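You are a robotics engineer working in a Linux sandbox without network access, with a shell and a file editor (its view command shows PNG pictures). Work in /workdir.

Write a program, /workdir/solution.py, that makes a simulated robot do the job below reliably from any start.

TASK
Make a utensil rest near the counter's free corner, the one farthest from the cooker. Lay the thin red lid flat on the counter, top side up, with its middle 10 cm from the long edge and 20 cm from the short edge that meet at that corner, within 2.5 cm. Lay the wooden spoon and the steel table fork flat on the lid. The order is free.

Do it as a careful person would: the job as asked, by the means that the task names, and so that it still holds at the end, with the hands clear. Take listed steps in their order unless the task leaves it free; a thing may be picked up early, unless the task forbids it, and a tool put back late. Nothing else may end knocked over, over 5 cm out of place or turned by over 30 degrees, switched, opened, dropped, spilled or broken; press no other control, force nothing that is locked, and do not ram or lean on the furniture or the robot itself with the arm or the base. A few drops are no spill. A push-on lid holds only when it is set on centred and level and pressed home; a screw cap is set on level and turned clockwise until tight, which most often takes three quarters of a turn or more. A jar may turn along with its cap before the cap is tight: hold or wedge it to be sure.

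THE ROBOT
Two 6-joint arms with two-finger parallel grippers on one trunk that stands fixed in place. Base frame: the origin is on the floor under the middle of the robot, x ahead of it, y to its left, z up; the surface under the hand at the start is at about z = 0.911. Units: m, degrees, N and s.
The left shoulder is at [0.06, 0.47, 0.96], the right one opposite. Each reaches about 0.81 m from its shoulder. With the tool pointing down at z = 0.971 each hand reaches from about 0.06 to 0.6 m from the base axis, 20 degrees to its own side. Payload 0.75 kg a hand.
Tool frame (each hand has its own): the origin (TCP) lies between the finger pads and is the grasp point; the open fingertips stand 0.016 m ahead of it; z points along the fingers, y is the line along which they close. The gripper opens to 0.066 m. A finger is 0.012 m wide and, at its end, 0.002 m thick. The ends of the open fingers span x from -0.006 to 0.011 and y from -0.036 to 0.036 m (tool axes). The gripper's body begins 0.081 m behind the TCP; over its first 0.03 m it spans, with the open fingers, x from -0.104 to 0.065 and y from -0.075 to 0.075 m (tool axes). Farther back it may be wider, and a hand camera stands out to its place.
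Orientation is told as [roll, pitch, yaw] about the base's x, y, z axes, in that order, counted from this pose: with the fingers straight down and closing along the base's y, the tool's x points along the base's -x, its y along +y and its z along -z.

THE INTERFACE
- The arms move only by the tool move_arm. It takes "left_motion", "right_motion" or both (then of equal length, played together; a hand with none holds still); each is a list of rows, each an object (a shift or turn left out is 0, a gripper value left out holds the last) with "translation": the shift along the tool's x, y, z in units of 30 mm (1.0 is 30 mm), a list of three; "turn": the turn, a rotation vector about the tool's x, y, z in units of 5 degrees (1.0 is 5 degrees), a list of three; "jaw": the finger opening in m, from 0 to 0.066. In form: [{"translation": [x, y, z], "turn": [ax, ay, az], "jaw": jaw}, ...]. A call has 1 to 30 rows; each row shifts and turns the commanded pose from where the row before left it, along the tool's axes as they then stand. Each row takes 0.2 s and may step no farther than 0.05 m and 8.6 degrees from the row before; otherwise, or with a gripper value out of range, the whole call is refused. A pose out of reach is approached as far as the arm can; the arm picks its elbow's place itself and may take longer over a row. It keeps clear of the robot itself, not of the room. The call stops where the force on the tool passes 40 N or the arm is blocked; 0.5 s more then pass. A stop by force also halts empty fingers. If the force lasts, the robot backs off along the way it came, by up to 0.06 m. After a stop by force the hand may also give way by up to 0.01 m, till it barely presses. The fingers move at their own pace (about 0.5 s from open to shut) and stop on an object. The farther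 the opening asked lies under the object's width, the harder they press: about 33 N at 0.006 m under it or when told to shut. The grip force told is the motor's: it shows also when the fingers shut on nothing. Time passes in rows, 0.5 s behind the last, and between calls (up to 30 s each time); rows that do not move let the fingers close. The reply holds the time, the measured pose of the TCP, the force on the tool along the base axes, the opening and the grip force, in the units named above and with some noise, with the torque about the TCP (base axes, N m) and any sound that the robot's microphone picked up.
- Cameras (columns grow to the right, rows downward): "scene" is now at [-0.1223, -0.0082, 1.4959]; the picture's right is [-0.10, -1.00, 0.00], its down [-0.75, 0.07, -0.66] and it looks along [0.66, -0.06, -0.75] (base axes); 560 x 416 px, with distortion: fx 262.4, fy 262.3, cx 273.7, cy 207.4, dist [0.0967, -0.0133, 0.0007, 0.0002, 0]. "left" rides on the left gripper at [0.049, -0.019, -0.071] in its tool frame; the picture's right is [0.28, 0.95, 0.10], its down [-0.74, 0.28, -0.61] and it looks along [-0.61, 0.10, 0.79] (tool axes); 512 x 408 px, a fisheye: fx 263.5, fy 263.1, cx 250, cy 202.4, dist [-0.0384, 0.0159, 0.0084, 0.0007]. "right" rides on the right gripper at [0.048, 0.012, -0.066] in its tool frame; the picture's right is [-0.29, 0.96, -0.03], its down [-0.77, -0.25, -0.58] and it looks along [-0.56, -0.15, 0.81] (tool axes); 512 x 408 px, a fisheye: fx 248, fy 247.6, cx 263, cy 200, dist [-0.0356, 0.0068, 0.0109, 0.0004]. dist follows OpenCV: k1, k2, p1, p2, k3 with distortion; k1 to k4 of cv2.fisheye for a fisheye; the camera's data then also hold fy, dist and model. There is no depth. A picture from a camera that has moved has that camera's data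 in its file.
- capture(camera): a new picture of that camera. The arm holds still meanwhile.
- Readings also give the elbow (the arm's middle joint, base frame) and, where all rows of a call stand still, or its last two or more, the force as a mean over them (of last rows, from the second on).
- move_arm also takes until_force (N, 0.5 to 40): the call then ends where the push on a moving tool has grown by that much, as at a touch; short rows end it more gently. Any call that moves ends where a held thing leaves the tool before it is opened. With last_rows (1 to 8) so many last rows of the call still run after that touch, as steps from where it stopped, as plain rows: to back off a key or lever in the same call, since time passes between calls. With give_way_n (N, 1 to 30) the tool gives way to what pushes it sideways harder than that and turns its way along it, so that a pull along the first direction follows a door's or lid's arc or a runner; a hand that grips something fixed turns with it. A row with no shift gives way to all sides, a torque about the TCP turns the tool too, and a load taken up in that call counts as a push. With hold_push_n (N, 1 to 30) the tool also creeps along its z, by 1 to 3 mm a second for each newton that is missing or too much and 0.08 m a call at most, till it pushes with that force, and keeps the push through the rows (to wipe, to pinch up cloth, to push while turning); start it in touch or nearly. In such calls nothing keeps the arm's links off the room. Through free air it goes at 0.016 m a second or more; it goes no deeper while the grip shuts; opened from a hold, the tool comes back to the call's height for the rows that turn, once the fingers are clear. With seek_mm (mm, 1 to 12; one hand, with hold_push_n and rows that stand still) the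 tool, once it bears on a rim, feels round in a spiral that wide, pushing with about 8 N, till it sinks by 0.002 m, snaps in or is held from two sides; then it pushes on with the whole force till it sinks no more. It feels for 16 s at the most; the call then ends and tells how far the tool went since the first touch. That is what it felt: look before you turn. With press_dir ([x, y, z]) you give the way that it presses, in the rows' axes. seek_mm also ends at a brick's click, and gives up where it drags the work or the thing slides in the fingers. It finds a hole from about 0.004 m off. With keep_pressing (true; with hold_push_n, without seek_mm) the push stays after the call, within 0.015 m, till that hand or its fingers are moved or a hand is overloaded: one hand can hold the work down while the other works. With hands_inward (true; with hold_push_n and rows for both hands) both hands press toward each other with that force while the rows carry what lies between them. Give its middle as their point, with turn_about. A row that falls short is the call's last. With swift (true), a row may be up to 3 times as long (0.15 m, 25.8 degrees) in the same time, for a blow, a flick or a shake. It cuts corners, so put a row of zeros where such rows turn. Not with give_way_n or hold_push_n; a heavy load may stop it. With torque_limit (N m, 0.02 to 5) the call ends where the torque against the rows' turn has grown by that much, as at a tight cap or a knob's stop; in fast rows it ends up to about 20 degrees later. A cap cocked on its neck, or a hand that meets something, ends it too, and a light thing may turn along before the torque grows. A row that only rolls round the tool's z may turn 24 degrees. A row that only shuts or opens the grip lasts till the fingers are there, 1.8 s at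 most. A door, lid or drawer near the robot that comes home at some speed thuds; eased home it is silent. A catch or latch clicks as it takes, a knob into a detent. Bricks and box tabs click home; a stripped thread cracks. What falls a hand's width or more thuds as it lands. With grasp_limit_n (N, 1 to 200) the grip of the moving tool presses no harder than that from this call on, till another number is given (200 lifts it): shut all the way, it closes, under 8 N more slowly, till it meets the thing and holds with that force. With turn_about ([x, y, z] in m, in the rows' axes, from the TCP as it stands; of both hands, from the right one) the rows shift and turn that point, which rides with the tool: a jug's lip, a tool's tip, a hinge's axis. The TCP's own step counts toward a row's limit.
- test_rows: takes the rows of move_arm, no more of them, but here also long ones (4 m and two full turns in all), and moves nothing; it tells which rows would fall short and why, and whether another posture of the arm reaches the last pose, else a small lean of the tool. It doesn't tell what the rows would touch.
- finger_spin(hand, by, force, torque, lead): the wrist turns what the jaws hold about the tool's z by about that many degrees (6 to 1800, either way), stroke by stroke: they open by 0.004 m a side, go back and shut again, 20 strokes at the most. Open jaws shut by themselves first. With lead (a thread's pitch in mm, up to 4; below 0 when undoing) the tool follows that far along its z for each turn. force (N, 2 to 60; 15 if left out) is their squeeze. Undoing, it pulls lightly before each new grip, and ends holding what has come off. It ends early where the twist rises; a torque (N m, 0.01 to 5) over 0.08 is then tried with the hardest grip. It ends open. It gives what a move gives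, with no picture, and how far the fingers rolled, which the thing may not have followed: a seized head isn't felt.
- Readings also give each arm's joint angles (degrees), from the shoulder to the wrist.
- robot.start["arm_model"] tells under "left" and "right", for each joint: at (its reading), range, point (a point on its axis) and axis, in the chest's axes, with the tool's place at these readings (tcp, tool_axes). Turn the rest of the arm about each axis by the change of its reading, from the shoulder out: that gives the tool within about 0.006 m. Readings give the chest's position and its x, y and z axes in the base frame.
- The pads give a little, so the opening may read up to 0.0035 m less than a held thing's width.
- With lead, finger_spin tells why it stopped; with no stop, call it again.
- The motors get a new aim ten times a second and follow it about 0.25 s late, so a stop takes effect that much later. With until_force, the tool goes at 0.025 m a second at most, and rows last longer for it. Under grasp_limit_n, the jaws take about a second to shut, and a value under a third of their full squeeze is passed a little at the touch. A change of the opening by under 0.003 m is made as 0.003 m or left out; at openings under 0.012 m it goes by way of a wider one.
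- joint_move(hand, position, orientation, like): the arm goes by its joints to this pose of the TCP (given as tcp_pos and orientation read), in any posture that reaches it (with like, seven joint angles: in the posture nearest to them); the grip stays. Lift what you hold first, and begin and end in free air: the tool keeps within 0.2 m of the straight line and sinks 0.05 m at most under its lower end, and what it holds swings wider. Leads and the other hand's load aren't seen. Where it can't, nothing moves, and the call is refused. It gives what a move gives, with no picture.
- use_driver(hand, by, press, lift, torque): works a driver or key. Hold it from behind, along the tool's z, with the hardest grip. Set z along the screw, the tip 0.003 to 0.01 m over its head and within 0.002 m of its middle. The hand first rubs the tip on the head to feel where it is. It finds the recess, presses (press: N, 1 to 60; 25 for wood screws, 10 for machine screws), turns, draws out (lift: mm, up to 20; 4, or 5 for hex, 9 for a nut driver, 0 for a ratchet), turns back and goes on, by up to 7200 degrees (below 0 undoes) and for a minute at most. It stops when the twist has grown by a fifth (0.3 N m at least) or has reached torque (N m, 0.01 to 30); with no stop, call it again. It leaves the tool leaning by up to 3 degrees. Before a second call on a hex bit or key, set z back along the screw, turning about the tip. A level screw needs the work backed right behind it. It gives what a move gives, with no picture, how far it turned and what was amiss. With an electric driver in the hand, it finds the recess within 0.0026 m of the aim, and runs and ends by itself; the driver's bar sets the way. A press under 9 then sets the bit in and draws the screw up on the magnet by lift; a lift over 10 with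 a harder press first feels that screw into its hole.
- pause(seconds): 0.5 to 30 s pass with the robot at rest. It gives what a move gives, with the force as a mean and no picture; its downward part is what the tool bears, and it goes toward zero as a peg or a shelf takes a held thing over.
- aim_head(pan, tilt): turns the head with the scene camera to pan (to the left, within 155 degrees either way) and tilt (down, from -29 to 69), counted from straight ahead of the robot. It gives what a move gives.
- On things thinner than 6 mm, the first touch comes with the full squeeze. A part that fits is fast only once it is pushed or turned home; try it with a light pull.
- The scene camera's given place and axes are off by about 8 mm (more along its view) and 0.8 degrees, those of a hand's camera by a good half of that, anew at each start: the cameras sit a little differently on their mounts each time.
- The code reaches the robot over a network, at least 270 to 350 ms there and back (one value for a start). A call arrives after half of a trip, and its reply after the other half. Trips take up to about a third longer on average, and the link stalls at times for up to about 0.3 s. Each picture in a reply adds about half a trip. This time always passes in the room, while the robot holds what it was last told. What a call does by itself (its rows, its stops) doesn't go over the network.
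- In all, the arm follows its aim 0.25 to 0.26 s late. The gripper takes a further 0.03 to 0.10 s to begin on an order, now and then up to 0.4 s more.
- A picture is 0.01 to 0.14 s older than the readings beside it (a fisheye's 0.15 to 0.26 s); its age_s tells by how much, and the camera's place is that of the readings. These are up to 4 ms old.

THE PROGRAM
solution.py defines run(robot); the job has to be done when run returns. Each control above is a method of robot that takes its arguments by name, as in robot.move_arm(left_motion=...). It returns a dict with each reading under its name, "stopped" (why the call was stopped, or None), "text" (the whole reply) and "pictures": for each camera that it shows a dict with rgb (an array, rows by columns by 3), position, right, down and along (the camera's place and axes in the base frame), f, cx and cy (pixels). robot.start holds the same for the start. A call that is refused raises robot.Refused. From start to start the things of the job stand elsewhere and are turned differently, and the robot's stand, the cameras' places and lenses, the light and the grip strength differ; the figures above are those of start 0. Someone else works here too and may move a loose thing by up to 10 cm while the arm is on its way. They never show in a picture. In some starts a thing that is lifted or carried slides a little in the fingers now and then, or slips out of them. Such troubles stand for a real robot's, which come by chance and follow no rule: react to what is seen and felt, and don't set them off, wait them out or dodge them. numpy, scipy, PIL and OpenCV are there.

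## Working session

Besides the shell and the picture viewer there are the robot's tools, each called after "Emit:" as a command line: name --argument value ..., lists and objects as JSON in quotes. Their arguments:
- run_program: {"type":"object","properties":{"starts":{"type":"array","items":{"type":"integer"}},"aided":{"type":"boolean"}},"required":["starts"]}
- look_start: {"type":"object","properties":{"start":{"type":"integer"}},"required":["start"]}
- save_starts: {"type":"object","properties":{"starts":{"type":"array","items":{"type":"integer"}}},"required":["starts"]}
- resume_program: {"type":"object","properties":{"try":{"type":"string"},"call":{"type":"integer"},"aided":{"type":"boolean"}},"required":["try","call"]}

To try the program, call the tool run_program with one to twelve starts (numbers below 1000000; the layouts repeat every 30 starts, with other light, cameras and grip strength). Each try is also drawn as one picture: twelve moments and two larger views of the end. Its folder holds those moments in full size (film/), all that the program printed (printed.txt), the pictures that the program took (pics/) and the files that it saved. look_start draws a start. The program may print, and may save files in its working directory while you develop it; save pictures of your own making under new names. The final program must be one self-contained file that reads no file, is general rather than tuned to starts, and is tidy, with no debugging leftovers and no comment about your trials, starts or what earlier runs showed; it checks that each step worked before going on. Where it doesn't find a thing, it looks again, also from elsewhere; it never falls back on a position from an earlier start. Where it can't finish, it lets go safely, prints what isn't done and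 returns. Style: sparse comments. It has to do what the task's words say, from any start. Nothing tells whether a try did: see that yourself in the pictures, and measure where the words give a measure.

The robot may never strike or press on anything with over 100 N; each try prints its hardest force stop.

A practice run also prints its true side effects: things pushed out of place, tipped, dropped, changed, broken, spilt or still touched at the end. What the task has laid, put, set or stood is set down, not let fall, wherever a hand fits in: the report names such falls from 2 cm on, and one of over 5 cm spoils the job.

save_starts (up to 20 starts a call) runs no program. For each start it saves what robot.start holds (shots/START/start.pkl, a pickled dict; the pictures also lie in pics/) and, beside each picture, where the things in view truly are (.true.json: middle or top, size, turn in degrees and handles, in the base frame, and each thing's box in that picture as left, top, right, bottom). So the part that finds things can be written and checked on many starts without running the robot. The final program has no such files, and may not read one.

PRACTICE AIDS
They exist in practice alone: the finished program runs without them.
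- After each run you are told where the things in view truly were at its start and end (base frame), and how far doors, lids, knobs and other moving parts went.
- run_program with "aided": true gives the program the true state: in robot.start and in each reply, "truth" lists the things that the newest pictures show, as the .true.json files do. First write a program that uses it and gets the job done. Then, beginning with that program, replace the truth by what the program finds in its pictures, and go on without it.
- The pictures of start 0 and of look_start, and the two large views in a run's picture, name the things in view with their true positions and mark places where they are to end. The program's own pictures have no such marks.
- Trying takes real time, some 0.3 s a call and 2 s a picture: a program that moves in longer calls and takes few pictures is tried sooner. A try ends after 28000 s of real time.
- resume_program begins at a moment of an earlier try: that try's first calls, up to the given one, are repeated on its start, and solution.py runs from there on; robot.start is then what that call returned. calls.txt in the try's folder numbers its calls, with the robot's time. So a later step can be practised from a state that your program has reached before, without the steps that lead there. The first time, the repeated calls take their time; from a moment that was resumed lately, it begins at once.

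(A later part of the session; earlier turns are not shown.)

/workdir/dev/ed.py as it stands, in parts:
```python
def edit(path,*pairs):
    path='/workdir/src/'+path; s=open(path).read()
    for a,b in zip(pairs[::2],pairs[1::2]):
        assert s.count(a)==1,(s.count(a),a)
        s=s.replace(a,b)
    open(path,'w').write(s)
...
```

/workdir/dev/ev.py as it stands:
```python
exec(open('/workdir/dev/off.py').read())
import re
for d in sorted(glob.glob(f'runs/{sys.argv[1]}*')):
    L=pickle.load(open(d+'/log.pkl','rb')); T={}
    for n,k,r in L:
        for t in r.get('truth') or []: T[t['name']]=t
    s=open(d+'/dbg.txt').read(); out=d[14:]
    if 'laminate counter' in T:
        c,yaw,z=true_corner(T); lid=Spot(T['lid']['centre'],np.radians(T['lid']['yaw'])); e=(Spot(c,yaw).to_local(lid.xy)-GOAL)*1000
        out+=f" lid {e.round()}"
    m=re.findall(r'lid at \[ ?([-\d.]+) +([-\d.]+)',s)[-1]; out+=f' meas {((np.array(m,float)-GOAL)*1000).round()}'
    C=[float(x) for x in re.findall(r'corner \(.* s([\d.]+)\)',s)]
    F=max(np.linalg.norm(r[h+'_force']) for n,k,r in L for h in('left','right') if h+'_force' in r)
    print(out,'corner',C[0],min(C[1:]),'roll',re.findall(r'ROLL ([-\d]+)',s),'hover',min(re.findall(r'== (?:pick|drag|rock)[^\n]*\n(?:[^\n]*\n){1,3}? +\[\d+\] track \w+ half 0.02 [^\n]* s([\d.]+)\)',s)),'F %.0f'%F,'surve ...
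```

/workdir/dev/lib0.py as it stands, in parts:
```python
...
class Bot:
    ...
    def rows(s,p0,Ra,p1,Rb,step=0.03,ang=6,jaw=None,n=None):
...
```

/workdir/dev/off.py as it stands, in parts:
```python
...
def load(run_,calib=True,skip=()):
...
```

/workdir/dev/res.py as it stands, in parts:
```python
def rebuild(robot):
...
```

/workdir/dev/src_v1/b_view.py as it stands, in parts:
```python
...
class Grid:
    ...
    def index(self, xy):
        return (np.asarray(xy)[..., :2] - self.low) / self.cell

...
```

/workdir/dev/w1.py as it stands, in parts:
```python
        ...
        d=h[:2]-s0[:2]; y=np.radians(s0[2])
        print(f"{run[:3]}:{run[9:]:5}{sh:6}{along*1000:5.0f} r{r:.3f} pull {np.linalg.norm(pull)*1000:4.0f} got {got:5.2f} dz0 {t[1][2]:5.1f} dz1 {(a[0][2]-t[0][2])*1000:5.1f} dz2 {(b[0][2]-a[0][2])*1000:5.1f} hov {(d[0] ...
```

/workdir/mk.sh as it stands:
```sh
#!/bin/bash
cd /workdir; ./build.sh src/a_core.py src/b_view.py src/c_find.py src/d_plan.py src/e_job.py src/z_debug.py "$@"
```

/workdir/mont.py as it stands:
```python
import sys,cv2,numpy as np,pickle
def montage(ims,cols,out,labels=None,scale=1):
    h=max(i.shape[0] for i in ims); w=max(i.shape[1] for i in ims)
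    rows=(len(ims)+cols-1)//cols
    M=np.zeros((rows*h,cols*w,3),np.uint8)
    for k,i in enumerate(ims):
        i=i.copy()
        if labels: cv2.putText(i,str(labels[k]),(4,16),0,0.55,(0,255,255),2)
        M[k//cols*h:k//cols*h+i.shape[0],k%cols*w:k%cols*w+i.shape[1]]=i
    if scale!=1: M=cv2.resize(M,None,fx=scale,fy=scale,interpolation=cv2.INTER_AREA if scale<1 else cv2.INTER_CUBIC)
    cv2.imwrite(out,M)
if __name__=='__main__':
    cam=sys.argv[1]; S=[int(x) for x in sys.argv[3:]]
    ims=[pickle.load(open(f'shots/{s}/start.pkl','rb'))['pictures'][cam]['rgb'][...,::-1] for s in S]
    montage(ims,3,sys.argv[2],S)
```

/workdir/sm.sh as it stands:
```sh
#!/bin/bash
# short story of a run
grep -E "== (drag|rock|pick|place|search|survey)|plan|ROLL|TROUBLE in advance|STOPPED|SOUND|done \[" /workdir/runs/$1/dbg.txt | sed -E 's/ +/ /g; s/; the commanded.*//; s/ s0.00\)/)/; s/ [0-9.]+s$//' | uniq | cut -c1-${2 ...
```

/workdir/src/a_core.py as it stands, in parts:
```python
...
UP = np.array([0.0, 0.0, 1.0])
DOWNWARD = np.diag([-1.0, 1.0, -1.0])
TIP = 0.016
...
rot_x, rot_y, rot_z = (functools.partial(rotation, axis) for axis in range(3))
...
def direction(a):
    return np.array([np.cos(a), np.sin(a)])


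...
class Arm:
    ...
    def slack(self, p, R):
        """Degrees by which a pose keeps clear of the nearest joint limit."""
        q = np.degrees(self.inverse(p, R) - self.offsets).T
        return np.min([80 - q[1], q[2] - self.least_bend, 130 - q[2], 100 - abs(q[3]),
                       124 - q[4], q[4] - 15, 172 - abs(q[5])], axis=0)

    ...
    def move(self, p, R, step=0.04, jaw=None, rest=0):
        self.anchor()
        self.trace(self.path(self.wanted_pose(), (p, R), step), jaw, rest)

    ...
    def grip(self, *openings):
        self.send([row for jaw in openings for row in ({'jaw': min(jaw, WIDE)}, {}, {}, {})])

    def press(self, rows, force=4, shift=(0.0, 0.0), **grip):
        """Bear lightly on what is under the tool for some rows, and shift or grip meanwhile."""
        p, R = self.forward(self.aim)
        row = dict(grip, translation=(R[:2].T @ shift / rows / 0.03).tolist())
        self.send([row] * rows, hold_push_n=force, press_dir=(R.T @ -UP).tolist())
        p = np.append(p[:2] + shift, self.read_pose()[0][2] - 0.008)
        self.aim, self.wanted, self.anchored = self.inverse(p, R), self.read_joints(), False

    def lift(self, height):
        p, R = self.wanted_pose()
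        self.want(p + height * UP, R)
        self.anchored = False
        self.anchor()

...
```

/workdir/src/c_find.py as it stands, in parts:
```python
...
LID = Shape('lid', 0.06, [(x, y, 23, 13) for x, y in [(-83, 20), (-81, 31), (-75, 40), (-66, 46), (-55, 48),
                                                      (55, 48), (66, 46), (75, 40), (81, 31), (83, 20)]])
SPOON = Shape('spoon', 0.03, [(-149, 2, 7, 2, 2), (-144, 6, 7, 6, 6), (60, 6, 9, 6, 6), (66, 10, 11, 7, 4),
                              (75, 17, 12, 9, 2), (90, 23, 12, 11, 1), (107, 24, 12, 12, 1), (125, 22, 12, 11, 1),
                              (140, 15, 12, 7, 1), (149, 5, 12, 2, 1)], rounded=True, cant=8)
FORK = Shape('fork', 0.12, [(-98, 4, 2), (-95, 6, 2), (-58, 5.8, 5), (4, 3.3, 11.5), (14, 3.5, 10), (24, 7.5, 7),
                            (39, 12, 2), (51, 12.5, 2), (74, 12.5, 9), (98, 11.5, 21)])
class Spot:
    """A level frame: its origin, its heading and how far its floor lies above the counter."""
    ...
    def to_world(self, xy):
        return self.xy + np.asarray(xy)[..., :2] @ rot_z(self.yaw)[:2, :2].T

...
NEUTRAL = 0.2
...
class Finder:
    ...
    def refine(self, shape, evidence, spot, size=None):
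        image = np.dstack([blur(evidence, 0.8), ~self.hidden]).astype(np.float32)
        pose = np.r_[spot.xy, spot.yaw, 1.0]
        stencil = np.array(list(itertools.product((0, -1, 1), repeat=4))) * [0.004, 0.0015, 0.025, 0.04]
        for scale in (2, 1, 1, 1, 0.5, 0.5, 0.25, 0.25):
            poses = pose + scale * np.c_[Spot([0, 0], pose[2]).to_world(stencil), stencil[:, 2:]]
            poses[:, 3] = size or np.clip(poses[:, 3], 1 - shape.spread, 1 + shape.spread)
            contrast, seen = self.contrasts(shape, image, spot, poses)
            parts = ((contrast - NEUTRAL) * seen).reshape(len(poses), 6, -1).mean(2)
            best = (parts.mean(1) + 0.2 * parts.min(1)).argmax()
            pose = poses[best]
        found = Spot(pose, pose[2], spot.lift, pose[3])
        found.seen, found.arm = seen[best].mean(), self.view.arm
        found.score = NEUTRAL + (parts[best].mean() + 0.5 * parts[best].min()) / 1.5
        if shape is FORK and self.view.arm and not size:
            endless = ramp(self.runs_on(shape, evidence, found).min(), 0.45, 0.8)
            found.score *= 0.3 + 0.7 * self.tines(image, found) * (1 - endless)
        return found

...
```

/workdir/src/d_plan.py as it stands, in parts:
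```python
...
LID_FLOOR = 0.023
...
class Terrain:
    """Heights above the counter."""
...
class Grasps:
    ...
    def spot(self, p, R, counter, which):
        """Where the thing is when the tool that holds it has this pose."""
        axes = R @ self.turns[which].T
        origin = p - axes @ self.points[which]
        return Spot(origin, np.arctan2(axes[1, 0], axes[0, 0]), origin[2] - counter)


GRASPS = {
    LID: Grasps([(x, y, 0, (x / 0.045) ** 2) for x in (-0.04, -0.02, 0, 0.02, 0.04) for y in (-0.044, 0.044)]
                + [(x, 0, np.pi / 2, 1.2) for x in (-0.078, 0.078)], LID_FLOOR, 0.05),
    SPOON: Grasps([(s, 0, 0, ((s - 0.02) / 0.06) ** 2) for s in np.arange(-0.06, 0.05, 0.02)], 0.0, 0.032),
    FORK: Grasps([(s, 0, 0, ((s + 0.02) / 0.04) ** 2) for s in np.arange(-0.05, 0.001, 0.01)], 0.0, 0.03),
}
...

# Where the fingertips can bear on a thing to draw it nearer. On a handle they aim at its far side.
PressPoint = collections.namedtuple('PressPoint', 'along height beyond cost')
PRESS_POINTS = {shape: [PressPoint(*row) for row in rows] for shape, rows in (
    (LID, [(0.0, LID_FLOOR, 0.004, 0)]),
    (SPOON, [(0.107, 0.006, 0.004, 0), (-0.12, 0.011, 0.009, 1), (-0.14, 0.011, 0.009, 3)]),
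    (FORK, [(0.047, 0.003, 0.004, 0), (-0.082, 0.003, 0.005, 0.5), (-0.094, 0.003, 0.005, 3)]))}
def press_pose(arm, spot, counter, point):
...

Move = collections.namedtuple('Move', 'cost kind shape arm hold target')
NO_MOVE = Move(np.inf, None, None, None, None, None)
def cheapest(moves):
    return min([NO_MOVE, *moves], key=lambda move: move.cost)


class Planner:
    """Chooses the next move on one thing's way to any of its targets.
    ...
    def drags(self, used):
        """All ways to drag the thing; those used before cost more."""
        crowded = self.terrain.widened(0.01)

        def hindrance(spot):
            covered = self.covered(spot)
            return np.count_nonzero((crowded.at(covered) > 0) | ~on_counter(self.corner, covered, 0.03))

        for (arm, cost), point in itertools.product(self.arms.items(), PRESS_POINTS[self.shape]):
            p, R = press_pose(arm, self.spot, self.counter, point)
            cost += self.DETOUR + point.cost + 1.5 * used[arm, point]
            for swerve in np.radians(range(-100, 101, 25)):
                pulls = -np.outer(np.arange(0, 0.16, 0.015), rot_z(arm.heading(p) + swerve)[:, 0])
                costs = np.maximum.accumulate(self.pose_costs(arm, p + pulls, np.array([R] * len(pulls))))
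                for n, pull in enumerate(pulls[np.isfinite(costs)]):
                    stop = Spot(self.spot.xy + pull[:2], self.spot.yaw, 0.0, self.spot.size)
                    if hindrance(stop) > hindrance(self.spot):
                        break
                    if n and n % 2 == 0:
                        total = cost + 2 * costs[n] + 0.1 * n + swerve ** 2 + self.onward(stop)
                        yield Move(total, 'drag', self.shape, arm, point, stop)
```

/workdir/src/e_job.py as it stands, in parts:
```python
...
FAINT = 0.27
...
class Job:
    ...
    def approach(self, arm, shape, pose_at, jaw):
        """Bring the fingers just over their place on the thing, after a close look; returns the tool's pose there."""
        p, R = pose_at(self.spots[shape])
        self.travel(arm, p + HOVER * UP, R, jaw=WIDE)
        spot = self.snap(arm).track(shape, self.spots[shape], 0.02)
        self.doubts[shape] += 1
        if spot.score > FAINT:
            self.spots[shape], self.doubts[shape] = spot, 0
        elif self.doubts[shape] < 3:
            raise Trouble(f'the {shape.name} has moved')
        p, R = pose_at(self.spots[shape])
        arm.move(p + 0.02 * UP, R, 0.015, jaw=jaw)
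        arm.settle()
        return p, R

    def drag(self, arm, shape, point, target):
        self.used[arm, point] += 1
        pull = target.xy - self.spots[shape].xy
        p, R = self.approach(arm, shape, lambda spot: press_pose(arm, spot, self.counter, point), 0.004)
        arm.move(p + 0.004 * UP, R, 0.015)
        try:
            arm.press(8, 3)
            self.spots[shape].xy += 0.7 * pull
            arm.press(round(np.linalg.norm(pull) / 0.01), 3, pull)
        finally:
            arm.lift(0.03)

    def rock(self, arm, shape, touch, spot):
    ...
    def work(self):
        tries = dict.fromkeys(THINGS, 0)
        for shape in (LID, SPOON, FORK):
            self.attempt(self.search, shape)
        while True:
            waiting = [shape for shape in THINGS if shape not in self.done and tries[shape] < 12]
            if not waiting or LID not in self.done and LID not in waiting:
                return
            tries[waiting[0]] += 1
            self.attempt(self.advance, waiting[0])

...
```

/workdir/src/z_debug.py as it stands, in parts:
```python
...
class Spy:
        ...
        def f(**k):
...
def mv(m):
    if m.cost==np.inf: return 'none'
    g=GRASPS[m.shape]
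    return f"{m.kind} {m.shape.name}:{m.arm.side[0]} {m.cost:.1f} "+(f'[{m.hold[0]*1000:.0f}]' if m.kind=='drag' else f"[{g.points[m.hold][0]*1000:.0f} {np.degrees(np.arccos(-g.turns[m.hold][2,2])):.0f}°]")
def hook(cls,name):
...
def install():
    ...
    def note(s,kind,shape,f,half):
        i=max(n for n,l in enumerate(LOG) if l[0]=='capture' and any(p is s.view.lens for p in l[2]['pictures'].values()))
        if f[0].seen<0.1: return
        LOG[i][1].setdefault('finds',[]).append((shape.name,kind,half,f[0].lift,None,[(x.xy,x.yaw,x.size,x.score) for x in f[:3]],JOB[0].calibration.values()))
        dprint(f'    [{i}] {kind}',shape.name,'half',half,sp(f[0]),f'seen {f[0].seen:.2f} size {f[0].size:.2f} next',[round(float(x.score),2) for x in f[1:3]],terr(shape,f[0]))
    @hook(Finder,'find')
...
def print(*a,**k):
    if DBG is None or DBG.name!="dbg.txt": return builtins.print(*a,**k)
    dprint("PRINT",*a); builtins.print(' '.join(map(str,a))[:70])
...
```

```bash
cd /workdir && cp -r src dev/src_v2 && cat dev/ed.py && python3 - <<'E'
exec(open('/workdir/dev/ed.py').read())
s=open('/workdir/src/d_plan.py').read()
a=s.index("# Where the fingertips can bear on a thing"); b=s.index("Move = collections")
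s=s[:a]+'''# How the fingertips can draw a thing nearer: they press into a hollow, hook behind a handle or pinch its end.
Catch = collections.namedtuple('Catch', 'kind along height cost')
CATCHES = {shape: [Catch(*row) for row in rows] for shape, rows in (
    (LID, [('press', 0.0, LID_FLOOR, 0)]),
    (SPOON, [('press', 0.107, 0.006, 0), ('hook', -0.12, 0.006, 1), ('pinch', -0.135, 0.0, 1)]),
    (FORK, [('press', 0.047, 0.003, 0), ('hook', -0.08, 0.0, 0.5), ('pinch', -0.085, 0.0, 0.5)]))}


def catch_pose(arm, spot, counter, catch):
    xy = spot.to_world([catch.along * spot.size, 0])
    heading = spot.yaw if catch.kind == 'pinch' else arm.heading(xy)
    beyond = 0.0125 / max(abs(np.sin(heading - spot.yaw)), 0.3) if catch.kind == 'hook' else 0.004
    tips = np.append(xy + beyond * direction(heading), counter + catch.height)
    for lean in range(18, 55, 6):
        R = rot_z(heading) @ rot_y(-np.radians(lean)) @ DOWNWARD
        p = tips - R @ [0.006, 0, TIP]
        if arm.slack(p, R) > (14 if lean < 48 else 3):
            break
    return p, R


'''+s[b:]
open('/workdir/src/d_plan.py','w').write(s)
edit('d_plan.py','''        for (arm, cost), point in itertools.product(self.arms.items(), PRESS_POINTS[self.shape]):
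            p, R = press_pose(arm, self.spot, self.counter, point)
            cost += self.DETOUR + point.cost + 1.5 * used[arm, point]
            for swerve in np.radians(range(-100, 101, 25)):
''','''        for (arm, cost), catch in itertools.product(self.arms.items(), CATCHES[self.shape]):
            p, R = catch_pose(arm, self.spot, self.counter, catch)
            cost += self.DETOUR + catch.cost + 1.5 * used[arm, catch]
            crossing = arm.heading(p) - self.spot.yaw
            for swerve in np.radians(range(-100, 101, 25)):
                if catch.kind == 'hook' and np.sin(crossing) * np.sin(crossing + swerve) < 0.33:
                    continue
''',"self.shape, arm, point, stop)","self.shape, arm, catch, stop)")
edit('e_job.py','''    def drag(self, arm, shape, point, target):
        self.used[arm, point] += 1
        pull = target.xy - self.spots[shape].xy
        p, R = self.approach(arm, shape, lambda spot: press_pose(arm, spot, self.counter, point), 0.004)
        arm.move(p + 0.004 * UP, R, 0.015)
        try:
            arm.press(8, 3)
            self.spots[shape].xy += 0.7 * pull
            arm.press(round(np.linalg.norm(pull) / 0.01), 3, pull)
        finally:
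            arm.lift(0.03)
''','''    def drag(self, arm, shape, catch, target):
        self.used[arm, catch] += 1
        pull, pinch = target.xy - self.spots[shape].xy, catch.kind == 'pinch'
        jaw = GRASPS[shape].jaw if pinch else 0.004
        p, R = self.approach(arm, shape, lambda spot: catch_pose(arm, spot, self.counter, catch), jaw)
        arm.move(p + 0.004 * UP, R, 0.015)
        try:
            arm.press(8, 3)
            if pinch:
                arm.grip(0.0)
            self.spots[shape].xy += 0.7 * pull
            arm.press(round(np.linalg.norm(pull) / 0.01), 3, pull)
        finally:
            arm.grip(jaw)
            arm.lift(0.03)
''','''        if spot.score > FAINT:
            self.spots[shape], self.doubts[shape] = spot, 0
''','''        if spot.score > FAINT and np.linalg.norm(spot.xy - self.spots[shape].xy) < 0.016:
            self.spots[shape], self.doubts[shape] = spot, 0
''',"tries[shape] < 12","tries[shape] < 20")
edit('z_debug.py',"f'[{m.hold[0]*1000:.0f}]'","f'{m.hold.kind} [{m.hold.along*1000:.0f}]'")
E
grep -n "leaning\|PressPoint\|press_pose" src/*.py; ./mk.sh; cat dev/t9.py
```

```text
def edit(path,*pairs):
    path='/workdir/src/'+path; s=open(path).read()
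    for a,b in zip(pairs[::2],pairs[1::2]):
        assert s.count(a)==1,(s.count(a),a)
        s=s.replace(a,b)
    open(path,'w').write(s)
def swap(path,first,after,new):
    path='/workdir/src/'+path; s=open(path).read(); i=s.index(first); j=s.index(after,i+1) if after else len(s)
    open(path,'w').write(s[:i]+new+s[j:])
src/a_core.py:148:    def leaning(self, point, lean, spin=0):
src/a_core.py:269:            R = self.leaning(target, lean, spin)
1588 solution.py
exec(open('/workdir/dev/off.py').read())
# offline: plan the whole job from the truth and the scene picture
import sys as _s; DBG=_s.stdout; ims=[]; lab=[]
for n,arms,cal,V,T in dataset([int(a) for a in sys.argv[1:]]):
    class R_: start=arms[0].robot.start
    job=Job(R_); job.arms=arms; job.calibration=cal
    v=[v for v in V if v.cam=='scene'][-1]; job.scene=Finder(v,cal.counter)
    job.rough_corner=job.scene.find_corner(Spot([0.33,0.2],-np.pi/2),(0.95,0.15),14)
    k,y,z=true_corner(T); job.corner=Spot(k,y)
    for s in THINGS: t=T[NAMES[s.name]]; job.spots[s]=Spot(t['centre'],np.radians(t['yaw']))
    job.map_clutter(); out=[]; t0=time.time()
    G=Grid(k+[-0.1,-1.0],k+[0.6,0.08],0.0025); im=bgr(v.flatten(v.rgb,G,cal.counter)); H=job.clutter.at(G.points(0))
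    col=cv2.applyColorMap(np.clip(H*2000,0,255).astype(np.uint8),cv2.COLORMAP_JET); im[H>0]=(0.6*im+0.4*col)[H>0]
    def line(P,c): cv2.polylines(im,[np.round(G.index(P)[:,::-1]).astype(np.int32)],False,c)
    for shape in THINGS:
        for _ in range(5):
            m=job.next_move(shape,dict.fromkeys(arms,0))
            if m is NO_MOVE: out.append('!!'+shape.name); break
            o=mv(m); a=m.arm; sp0=job.spots[m.shape]
            line(sp0.to_world(m.shape.outline),(0,0,0)); line(m.target.to_world(m.shape.outline),(0,160,0))
            if m.kind=='drag': o+=f' {np.linalg.norm(m.target.xy-sp0.xy)*100:.0f}cm'; line(np.array([sp0.xy,m.target.xy]),(255,0,255))
            else:
                g=GRASPS[m.shape]; p,R=g.pose(sp0,cal.counter,m.hold); a.want(p+0.018*UP,R); a.anchored=True; P=[]
                a.trace=lambda poses,*x,**k: P.extend(poses)
                p,R=g.pose(m.target,cal.counter,m.hold); job.travel(a,p+0.016*UP,R,load=(m.shape,m.hold))
                S=[g.spot(*q,cal.counter,m.hold) for q in P]; line(np.array([s.xy for s in S]),(0,0,255))
                hi=[s.lift for s in S]; o+=f' h{max(hi)*100:.0f}'+(f'!{sum(h>0.05 for h in hi)}/{len(hi)}' if max(hi)>0.05 else '')
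            out.append(o); job.spots[m.shape]=m.target
            if m.kind=='lay': job.done.add(m.shape)
            if shape in job.done: break
    print(n,n%30,' | '.join(out),f'{time.time()-t0:.0f}s',flush=True); ims.append(im[::-1,::-1].copy()); lab.append(n)
montage(ims,3,'/workdir/v/a.png',lab)
```

```bash
cd /workdir && cat > dev/w5.py <<'E'
exec(open('/workdir/dev/off.py').read())
arms,cal,V=load('041_start1029',False); arm=arms[0]
corner=Spot([0.335,0.44],-np.pi/2)
for shape in (FORK,SPOON):
  for m in (0,15,25,35,50,70,90,120):
    out=[]
    for r in (0.6,0.64,0.68,0.70,0.72,0.74):
        h=np.radians(-30); yaw=h+np.radians(m); xy=arm.shoulder[:2]+r*direction(h)+shape.rows[-1,0]*direction(yaw)
        spot=Spot(xy,yaw); t={Spot([0.43,0.22],y,0.025):0 for y in(np.pi/2,-np.pi/2)}
        for lb in (33,27,21):
            arm.least_bend=lb
            P=Planner(shape,spot,t,{arm:0},Terrain(),0.911,corner); mv_=cheapest(P.drags(collections.Counter()))
            if mv_.kind: break
        out.append(f'{mv_.hold.kind:5} {np.linalg.norm(mv_.target.xy-xy)*100:2.0f} {lb}' if mv_.kind else '-'*11)
    print(shape.name,f'{m:3}',' | '.join(out))
E
python3 dev/w5.py
```

```text
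fork   0 pinch 12 33 | pinch  9 33 | pinch  3 33 | pinch  6 33 | pinch  3 33 | pinch 12 21
fork  15 pinch 12 33 | pinch 15 33 | pinch 15 33 | pinch 15 33 | pinch 15 27 | -----------
fork  25 pinch 12 33 | pinch 15 33 | pinch 15 33 | pinch 15 33 | pinch 15 21 | -----------
fork  35 pinch 12 33 | hook   6 33 | hook  15 33 | hook   3 33 | hook  12 21 | -----------
fork  50 hook   9 33 | hook   9 33 | hook  15 33 | hook   3 33 | hook   3 27 | -----------
fork  70 hook   9 33 | hook  12 33 | hook   3 33 | hook   9 33 | hook   3 33 | -----------
fork  90 press  9 33 | press 12 33 | press  3 33 | press  9 33 | press  3 33 | hook   3 21
fork 120 press  3 33 | press  9 33 | press 12 33 | press 12 33 | press 12 33 | press 15 33
spoon   0 pinch 15 33 | pinch 15 33 | pinch 15 33 | pinch  6 33 | pinch  3 33 | -----------
spoon  15 pinch 15 33 | pinch 15 33 | pinch 15 33 | pinch 15 33 | pinch 15 27 | -----------
spoon  25 pinch 15 33 | pinch 15 33 | pinch 15 33 | pinch 15 33 | pinch 15 21 | -----------
spoon  35 pinch 15 33 | pinch 15 33 | pinch 15 33 | hook   3 27 | ----------- | -----------
spoon  50 hook  15 33 | hook  12 33 | hook  15 33 | hook   3 33 | hook   6 21 | -----------
spoon  70 hook  15 33 | hook  15 33 | hook   3 33 | hook   3 33 | hook   3 27 | -----------
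spoon  90 press 12 33 | hook  15 33 | hook   3 33 | hook  15 33 | hook   3 33 | hook   3 21
spoon 120 press  3 33 | press  6 33 | press  9 33 | press 12 33 | press 15 33 | press 15 33
```

Emit:
run_program --starts '[1029,129,317,290,309,1010,308,1028]' --aided true

```text
start 1029: the program ran to its end; ended at 360 s after 136 calls; force stops 0; side effects: none; picture: runs/045_start1029/film.png
truly, at the start (base frame, m): lid middle [0.434, -0.25, 0.93], turned -69.0 degrees; laminate counter top [0.718, -0.359, 0.911], turned -90.0 degrees; wooden spoon middle [0.564, -0.016, 0.919], turned -92.0 degrees; fork middle [0.726, 0.194, 0.923], turned 28.0 degrees
truly, at the end (base frame, m): lid middle [0.432, 0.242, 0.93], turned -92.0 degrees; laminate counter top [0.718, -0.359, 0.911], turned -90.0 degrees; wooden spoon middle [0.449, 0.274, 0.945], turned -93.0 degrees; fork middle [0.41, 0.217, 0.947], turned 88.0 degrees
truly, parts that move: pepper mill head turns from 0 (shut) to 360 (open) degrees: 0 at the start, 0 to 0 on the way, 0 at the end
The spoon and the fork lie on the lid near the corner.
calls 137 t 360

start 129: the program ran to its end; ended at 416 s after 153 calls; force stops 0; side effects: none; picture: runs/045_start129/film.png
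truly, at the start (base frame, m): lid middle [0.434, -0.25, 0.93], turned -69.0 degrees; laminate counter top [0.718, -0.359, 0.911], turned -90.0 degrees; wooden spoon middle [0.564, -0.016, 0.919], turned -92.0 degrees; fork middle [0.726, 0.194, 0.923], turned 28.0 degrees
truly, at the end (base frame, m): lid middle [0.43, 0.246, 0.93], turned -89.0 degrees; laminate counter top [0.718, -0.359, 0.911], turned -90.0 degrees; wooden spoon middle [0.451, 0.28, 0.945], turned -89.0 degrees; fork middle [0.417, 0.271, 0.947], turned -91.0 degrees
truly, parts that move: pepper mill head turns from 0 (shut) to 360 (open) degrees: 0 at the start, 0 to 0 on the way, 0 at the end
the fork has moved
The spoon and the fork lie on the lid near the corner.
calls 154 t 416

start 317: the program ran to its end; ended at 199 s after 83 calls; force stops 0; side effects: none; picture: runs/045_start317/film.png
truly, at the start (base frame, m): lid middle [0.363, -0.014, 0.925], turned -94.0 degrees; laminate counter top [0.66, -0.321, 0.907], turned -93.0 degrees; wooden spoon middle [0.605, 0.103, 0.915], turned 149.0 degrees; fork middle [0.711, 0.352, 0.918], turned 55.0 degrees; pepper mill head middle [0.486, -0.332, 1.05], turned to 0.0 degrees (shut 0.0, open 360.0); potato masher middle [0.564, -0.179, 0.937], turned 84.0 degrees; pepper mill middle [0.486, -0.332, 0.966], turned -119.0 degrees
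truly, at the end (base frame, m): lid middle [0.396, 0.292, 0.925], turned -95.0 degrees; laminate counter top [0.66, -0.321, 0.907], turned -93.0 degrees; wooden spoon middle [0.416, 0.252, 0.94], turned 86.0 degrees; fork middle [0.38, 0.273, 0.942], turned 87.0 degrees
truly, parts that move: pepper mill head turns from 0 (shut) to 360 (open) degrees: 0 at the start, 0 to 0 on the way, 0 at the end
The spoon and the fork lie on the lid near the corner.
calls 84 t 199

start 290: the program ran to its end; ended at 318 s after 121 calls; force stops 0; side effects: none; picture: runs/045_start290/film.png
truly, at the start (base frame, m): lid middle [0.357, -0.144, 0.934], turned -90.0 degrees; laminate counter top [0.648, -0.307, 0.915], turned -90.0 degrees; wooden spoon middle [0.469, -0.019, 0.923], turned 180.0 degrees; fork middle [0.63, 0.125, 0.926], turned 28.0 degrees
truly, at the end (base frame, m): lid middle [0.353, 0.291, 0.934], turned -90.0 degrees; laminate counter top [0.648, -0.307, 0.915], turned -90.0 degrees; wooden spoon middle [0.373, 0.333, 0.949], turned -89.0 degrees; fork middle [0.333, 0.268, 0.95], turned 90.0 degrees
truly, parts that move: pepper mill head turns from 0 (shut) to 360 (open) degrees: 0 at the start, 0 to 0 on the way, 0 at the end
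the spoon has moved
The spoon and the fork lie on the lid near the corner.
calls 122 t 318

start 309: the program ran to its end; ended at 414 s after 151 calls; force stops 0; side effects: none; picture: runs/045_start309/film.png
truly, at the start (base frame, m): lid middle [0.434, -0.25, 0.93], turned -69.0 degrees; laminate counter top [0.718, -0.359, 0.911], turned -90.0 degrees; wooden spoon middle [0.564, -0.016, 0.919], turned -92.0 degrees; fork middle [0.726, 0.194, 0.923], turned 28.0 degrees; pepper mill head middle [0.583, -0.578, 1.054], turned to 0.0 degrees (shut 0.0, open 360.0); pepper mill middle [0.583, -0.578, 0.971], turned -89.0 degrees; salt shaker middle [0.636, -0.627, 0.955], turned -90.0 degrees; potato masher middle [0.645, -0.36, 0.941], turned 57.0 degrees
truly, at the end (base frame, m): lid middle [0.428, 0.245, 0.93], turned -88.0 degrees; laminate counter top [0.718, -0.359, 0.911], turned -90.0 degrees; wooden spoon middle [0.449, 0.277, 0.945], turned -89.0 degrees; fork middle [0.414, 0.272, 0.947], turned -90.0 degrees
truly, parts that move: pepper mill head turns from 0 (shut) to 360 (open) degrees: 0 at the start, 0 to 0 on the way, 0 at the end
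The spoon and the fork lie on the lid near the corner.
calls 152 t 414

start 1010: the program ran to its end; ended at 266 s after 106 calls; force stops 0; side effects: none; picture: runs/045_start1010/film.png
truly, at the start (base frame, m): lid middle [0.357, -0.144, 0.934], turned -90.0 degrees; laminate counter top [0.648, -0.307, 0.915], turned -90.0 degrees; wooden spoon middle [0.469, -0.019, 0.923], turned 180.0 degrees; fork middle [0.63, 0.125, 0.926], turned 28.0 degrees
truly, at the end (base frame, m): lid middle [0.352, 0.289, 0.934], turned -91.0 degrees; laminate counter top [0.648, -0.307, 0.915], turned -90.0 degrees; wooden spoon middle [0.374, 0.331, 0.949], turned -92.0 degrees; fork middle [0.333, 0.266, 0.95], turned 88.0 degrees
truly, parts that move: pepper mill head turns from 0 (shut) to 360 (open) degrees: 0 at the start, 0 to 0 on the way, 0 at the end
the spoon has moved
The spoon and the fork lie on the lid near the corner.
calls 107 t 266

start 308: the program ran to its end; ended at 338 s after 126 calls; force stops 0; side effects: none; picture: runs/045_start308/film.png
truly, at the start (base frame, m): lid middle [0.396, -0.36, 0.923], turned -89.0 degrees; laminate counter top [0.693, -0.546, 0.905], turned -91.0 degrees; wooden spoon middle [0.613, -0.124, 0.912], turned -52.0 degrees; fork middle [0.669, 0.089, 0.916], turned -30.0 degrees
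truly, at the end (base frame, m): lid middle [0.416, 0.057, 0.923], turned -95.0 degrees; laminate counter top [0.693, -0.546, 0.905], turned -91.0 degrees; wooden spoon middle [0.441, 0.093, 0.938], turned -96.0 degrees; fork middle [0.4, 0.083, 0.94], turned -94.0 degrees
truly, parts that move: pepper mill head turns from 0 (shut) to 360 (open) degrees: 0 at the start, 0 to 0 on the way, 0 at the end
the spoon has moved
The spoon and the fork lie on the lid near the corner.
calls 127 t 338

start 1028: the program ran to its end; ended at 384 s after 141 calls; force stops 0; side effects: none; picture: runs/045_start1028/film.png
truly, at the start (base frame, m): lid middle [0.396, -0.36, 0.923], turned -89.0 degrees; wooden spoon middle [0.613, -0.124, 0.912], turned -52.0 degrees; fork middle [0.669, 0.089, 0.916], turned -30.0 degrees
truly, at the end (base frame, m): lid middle [0.419, 0.057, 0.923], turned -91.0 degrees; laminate counter top [0.693, -0.546, 0.905], turned -91.0 degrees; wooden spoon middle [0.439, 0.03, 0.938], turned 89.0 degrees; fork middle [0.401, 0.076, 0.94], turned -92.0 degrees
truly, parts that move: pepper mill head turns from 0 (shut) to 360 (open) degrees: 0 at the start, 0 to 0 on the way, 0 at the end
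the right arm stopped: stopped in row 6 (right hand): the held thing l
The spoon and the fork lie on the lid near the corner.
calls 142 t 384
```

```bash
cd /workdir && sed -i 's/{sh:6}{along/{sh:6}{plan.split(":")[1].split()[2]:6}{along/' dev/w1.py && sed -i "s/plan.split(\":\")/plan.split(':')/" dev/w1.py && python3 dev/w1.py 45; grep -hE "(find|track) (fork|spoon).*tilt ([2-9][0-9]|1[0-9][0-9])" runs/045*/dbg.txt | head; python3 dev/ev.py 045
```

```text
045:1010 fork  hook    -80 r0.637 pull   84 got  0.69 dz0   0.5 dz1  -2.1 dz2  -0.3 hov    0   2
045:1010 spoon press   107 r0.652 pull  116 got  1.00 dz0   1.4 dz1  -2.1 dz2  -0.7 hov    3  -0
045:1028 spoon hook   -120 r0.668 pull  115 got  1.11 dz0   2.1 dz1  -6.3 dz2  -3.4 hov   -3  -3
045:1029 fork  hook    -80 r0.688 pull  140 got  1.02 dz0   2.3 dz1  -2.1 dz2  -0.8 hov    4  -0
045:1029 spoon press   107 r0.610 pull  146 got  0.98 dz0   1.6 dz1  -4.9 dz2  -0.5 hov    2  -2
045:129  fork  hook    -80 r0.681 pull  138 got  1.13 dz0  -0.6 dz1  -1.3 dz2  -0.5 hov    0   0
045:129  spoon press   107 r0.611 pull  145 got  0.96 dz0  -0.2 dz1  -3.2 dz2   0.0 hov    2  -1
045:290  fork  hook    -80 r0.639 pull   85 got  0.68 dz0   0.6 dz1  -3.8 dz2   0.3 hov   -2   1
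045:308  spoon pinch  -135 r0.649 pull  142 got  0.99 dz0   0.4 dz1  -0.1 dz2  -0.1 hov   -4  -0
045:309  fork  hook    -80 r0.684 pull  135 got  1.09 dz0   1.8 dz1  -2.4 dz2   0.0 hov    1  -0
045:309  spoon press   107 r0.611 pull  145 got  0.98 dz0  -1.3 dz1   0.1 dz2  -1.0 hov    0  -1
045:317  fork  hook    -80 r0.639 pull  112 got  0.24 dz0   2.4 dz1  -3.4 dz2   0.1 hov    0   0
1010 lid [ 4. -6.] meas [-1. -3.] corner 0.73 0.41 roll ['0'] hover 0.07 F 32 surveys 1 missed 0
1028 lid [2. 6.] meas [-2.  8.] corner 0.67 0.59 roll ['-15', '-15', '0'] hover 0.36 F 29 surveys 1 missed 0
1029 lid [-1.  4.] meas [-1.  1.] corner 0.58 0.56 roll ['-16', '0'] hover 0.42 F 31 surveys 1 missed 0
129 lid [-5.  2.] meas [-5. -2.] corner 0.51 0.59 roll ['-1'] hover 0.36 F 31 surveys 1 missed 0
290 lid [ 2. -5.] meas [-1. -1.] corner 0.71 0.71 roll ['-0'] hover 0.08 F 30 surveys 1 missed 0
308 lid [2. 3.] meas [1. 3.] corner 0.62 0.5 roll ['-2'] hover 0.15 F 25 surveys 1 missed 0
309 lid [-4.  0.] meas [-3. -4.] corner 0.74 0.73 roll ['-1'] hover 0.43 F 30 surveys 1 missed 0
317 lid [ 2. -6.] meas [ 0. -4.] corner 0.74 0.77 roll ['0'] hover 0.60 F 33 surveys 1 missed 0
```

```bash
cd /workdir && cat > dev/e41.py <<'E'
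def main(robot):
    job=rebuild(robot); job.spots[FORK]=Spot([0.796,0.2],0.5); job.work(); print([s.name for s in job.done])
E
./mk.sh dev/res.py dev/e41.py
```

```text
1600 solution.py
```

Emit:
resume_program --try "041_start1029" --call 73 --aided true

```text
start 1029: the program ran to its end; ended at 471 s after 107 calls; force stops 0; side effects: none; picture: runs/046_start1029/film.png
truly, at the start (base frame, m): lid middle [0.434, -0.25, 0.93], turned -69.0 degrees; laminate counter top [0.718, -0.359, 0.911], turned -90.0 degrees; wooden spoon middle [0.564, -0.016, 0.919], turned -92.0 degrees; fork middle [0.726, 0.194, 0.923], turned 28.0 degrees
truly, at the end (base frame, m): lid middle [0.428, 0.244, 0.93], turned -89.0 degrees; laminate counter top [0.718, -0.359, 0.911], turned -90.0 degrees; wooden spoon middle [0.451, 0.205, 0.945], turned 91.0 degrees; fork middle [0.411, 0.267, 0.947], turned -88.0 degrees
truly, parts that move: pepper mill head turns from 0 (shut) to 360 (open) degrees: 0 at the start, 0 to 0 on the way, 0 at the end
['spoon', 'lid', 'fork']
calls 108 t 471
```

```bash
cd /workdir && python3 dev/w1.py 46; ./sm.sh 046_start1029 | head -50; ./mk.sh
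```

```text
046:1029 fork  hook    -80 r0.743 pull   28 got  1.11 dz0   2.2 dz1  -2.8 dz2   0.0 hov    3   1
046:1029 fork  hook    -80 r0.715 pull   86 got  1.00 dz0  -0.3 dz1  -1.2 dz2   0.2 hov    0   1
046:1029 spoon press   107 r0.611 pull  145 got  1.03 dz0   0.7 dz1  -1.8 dz2  -0.5 hov    2  -1
[1] == search lid
[1] == survey
[6] == search spoon
[6] == search fork
 plan lid [] 1 lay lid:l 0.6 [0 0°] -> (0.428,0.236,88° l0.0)
 done ['lid'] lid at [0.2005 0.1023]
 plan fork [] 1 none -> None
 plan fork [] 2 none -> None
 plan fork [] 1 none -> None
 plan fork [] 2 none -> None
 plan fork [] 1 none -> None
 plan fork [] 2 none -> None
 plan fork [] 1 drag fork:l 27.2 hook [-80] -> (0.767,0.212,29° l0.0)
 plan fork [] 2 drag fork:l 27.2 hook [-80] -> (0.767,0.212,29° l0.0)
[11] == drag left fork 
 plan fork [] 1 drag fork:l 29.6 hook [-80] -> (0.747,0.210,28° l0.0)
 plan fork [] 2 drag fork:l 29.6 hook [-80] -> (0.747,0.210,28° l0.0)
 plan fork [] 1 drag fork:l 15.4 hook [-80] -> (0.710,0.281,28° l0.0)
 plan fork [] 2 drag fork:l 15.4 hook [-80] -> (0.710,0.281,28° l0.0)
[21] == drag left fork 
 plan fork [] 1 drag fork:l 9.1 hook [-80] -> (0.671,0.284,28° l0.0)
 plan fork [] 2 drag fork:l 9.1 hook [-80] -> (0.671,0.284,28° l0.0)
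 plan fork [] 1 lay fork:l 4.4 [-55 42°] -> (0.413,0.257,-93° l0.025)
[32] == pick left fork 
[39] == place left fork 
 done ['lid', 'fork'] lid at [0.1982 0.0963] fork [28. 18.] -180°
 plan spoon [] 1 drag spoon:r 6.8 press [107] -> (0.417,-0.052,-91° l0.0)
 plan spoon [] 1 drag spoon:r 6.2 press [107] -> (0.415,-0.043,-92° l0.0)
[54] == drag right spoon 
 plan spoon [] 1 lay spoon:l 3.6 [-25 36°] -> (0.447,0.272,-89° l0.0275)
 plan spoon [] 1 shift spoon:r 5.7 [41 6°] -> (0.394,-0.024,-91° l0.0)
 plan spoon [] 1 shift spoon:r 4.5 [41 6°] -> (0.394,-0.024,-91° l0.0)
[73] == pick right spoon 
[80] == place right spoon 
 plan spoon [] 1 lay spoon:l 2.3 [-3 24°] -> (0.448,0.202,91° l0.0275)
 plan spoon [] 1 lay spoon:l 1.7 [-3 24°] -> (0.448,0.202,91° l0.0275)
[90] == pick left spoon 
[97] == place left spoon 
 [107] ROLL -0.0 err [-4. 6.] -1° tilt 1 z [0.937, 0.953]
 done ['spoon', 'lid', 'fork'] lid at [0.1992 0.0973] fork [26. 18.] 180° spoon [-36. -18.] -0°
1588 solution.py
```

```bash
cd /workdir && python3 - <<'E'
exec(open('/workdir/dev/ed.py').read())
edit('c_find.py',"found.seen, found.arm = seen[best].mean(), self.view.arm","found.arm = self.view.arm")
edit('z_debug.py',"        if f[0].seen<0.1: return\n","        if abs(f[0].score-NEUTRAL)<0.002: return\n","seen {f[0].seen:.2f} ","seen 1.00 ")
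E
./mk.sh
```

```text
1588 solution.py
```

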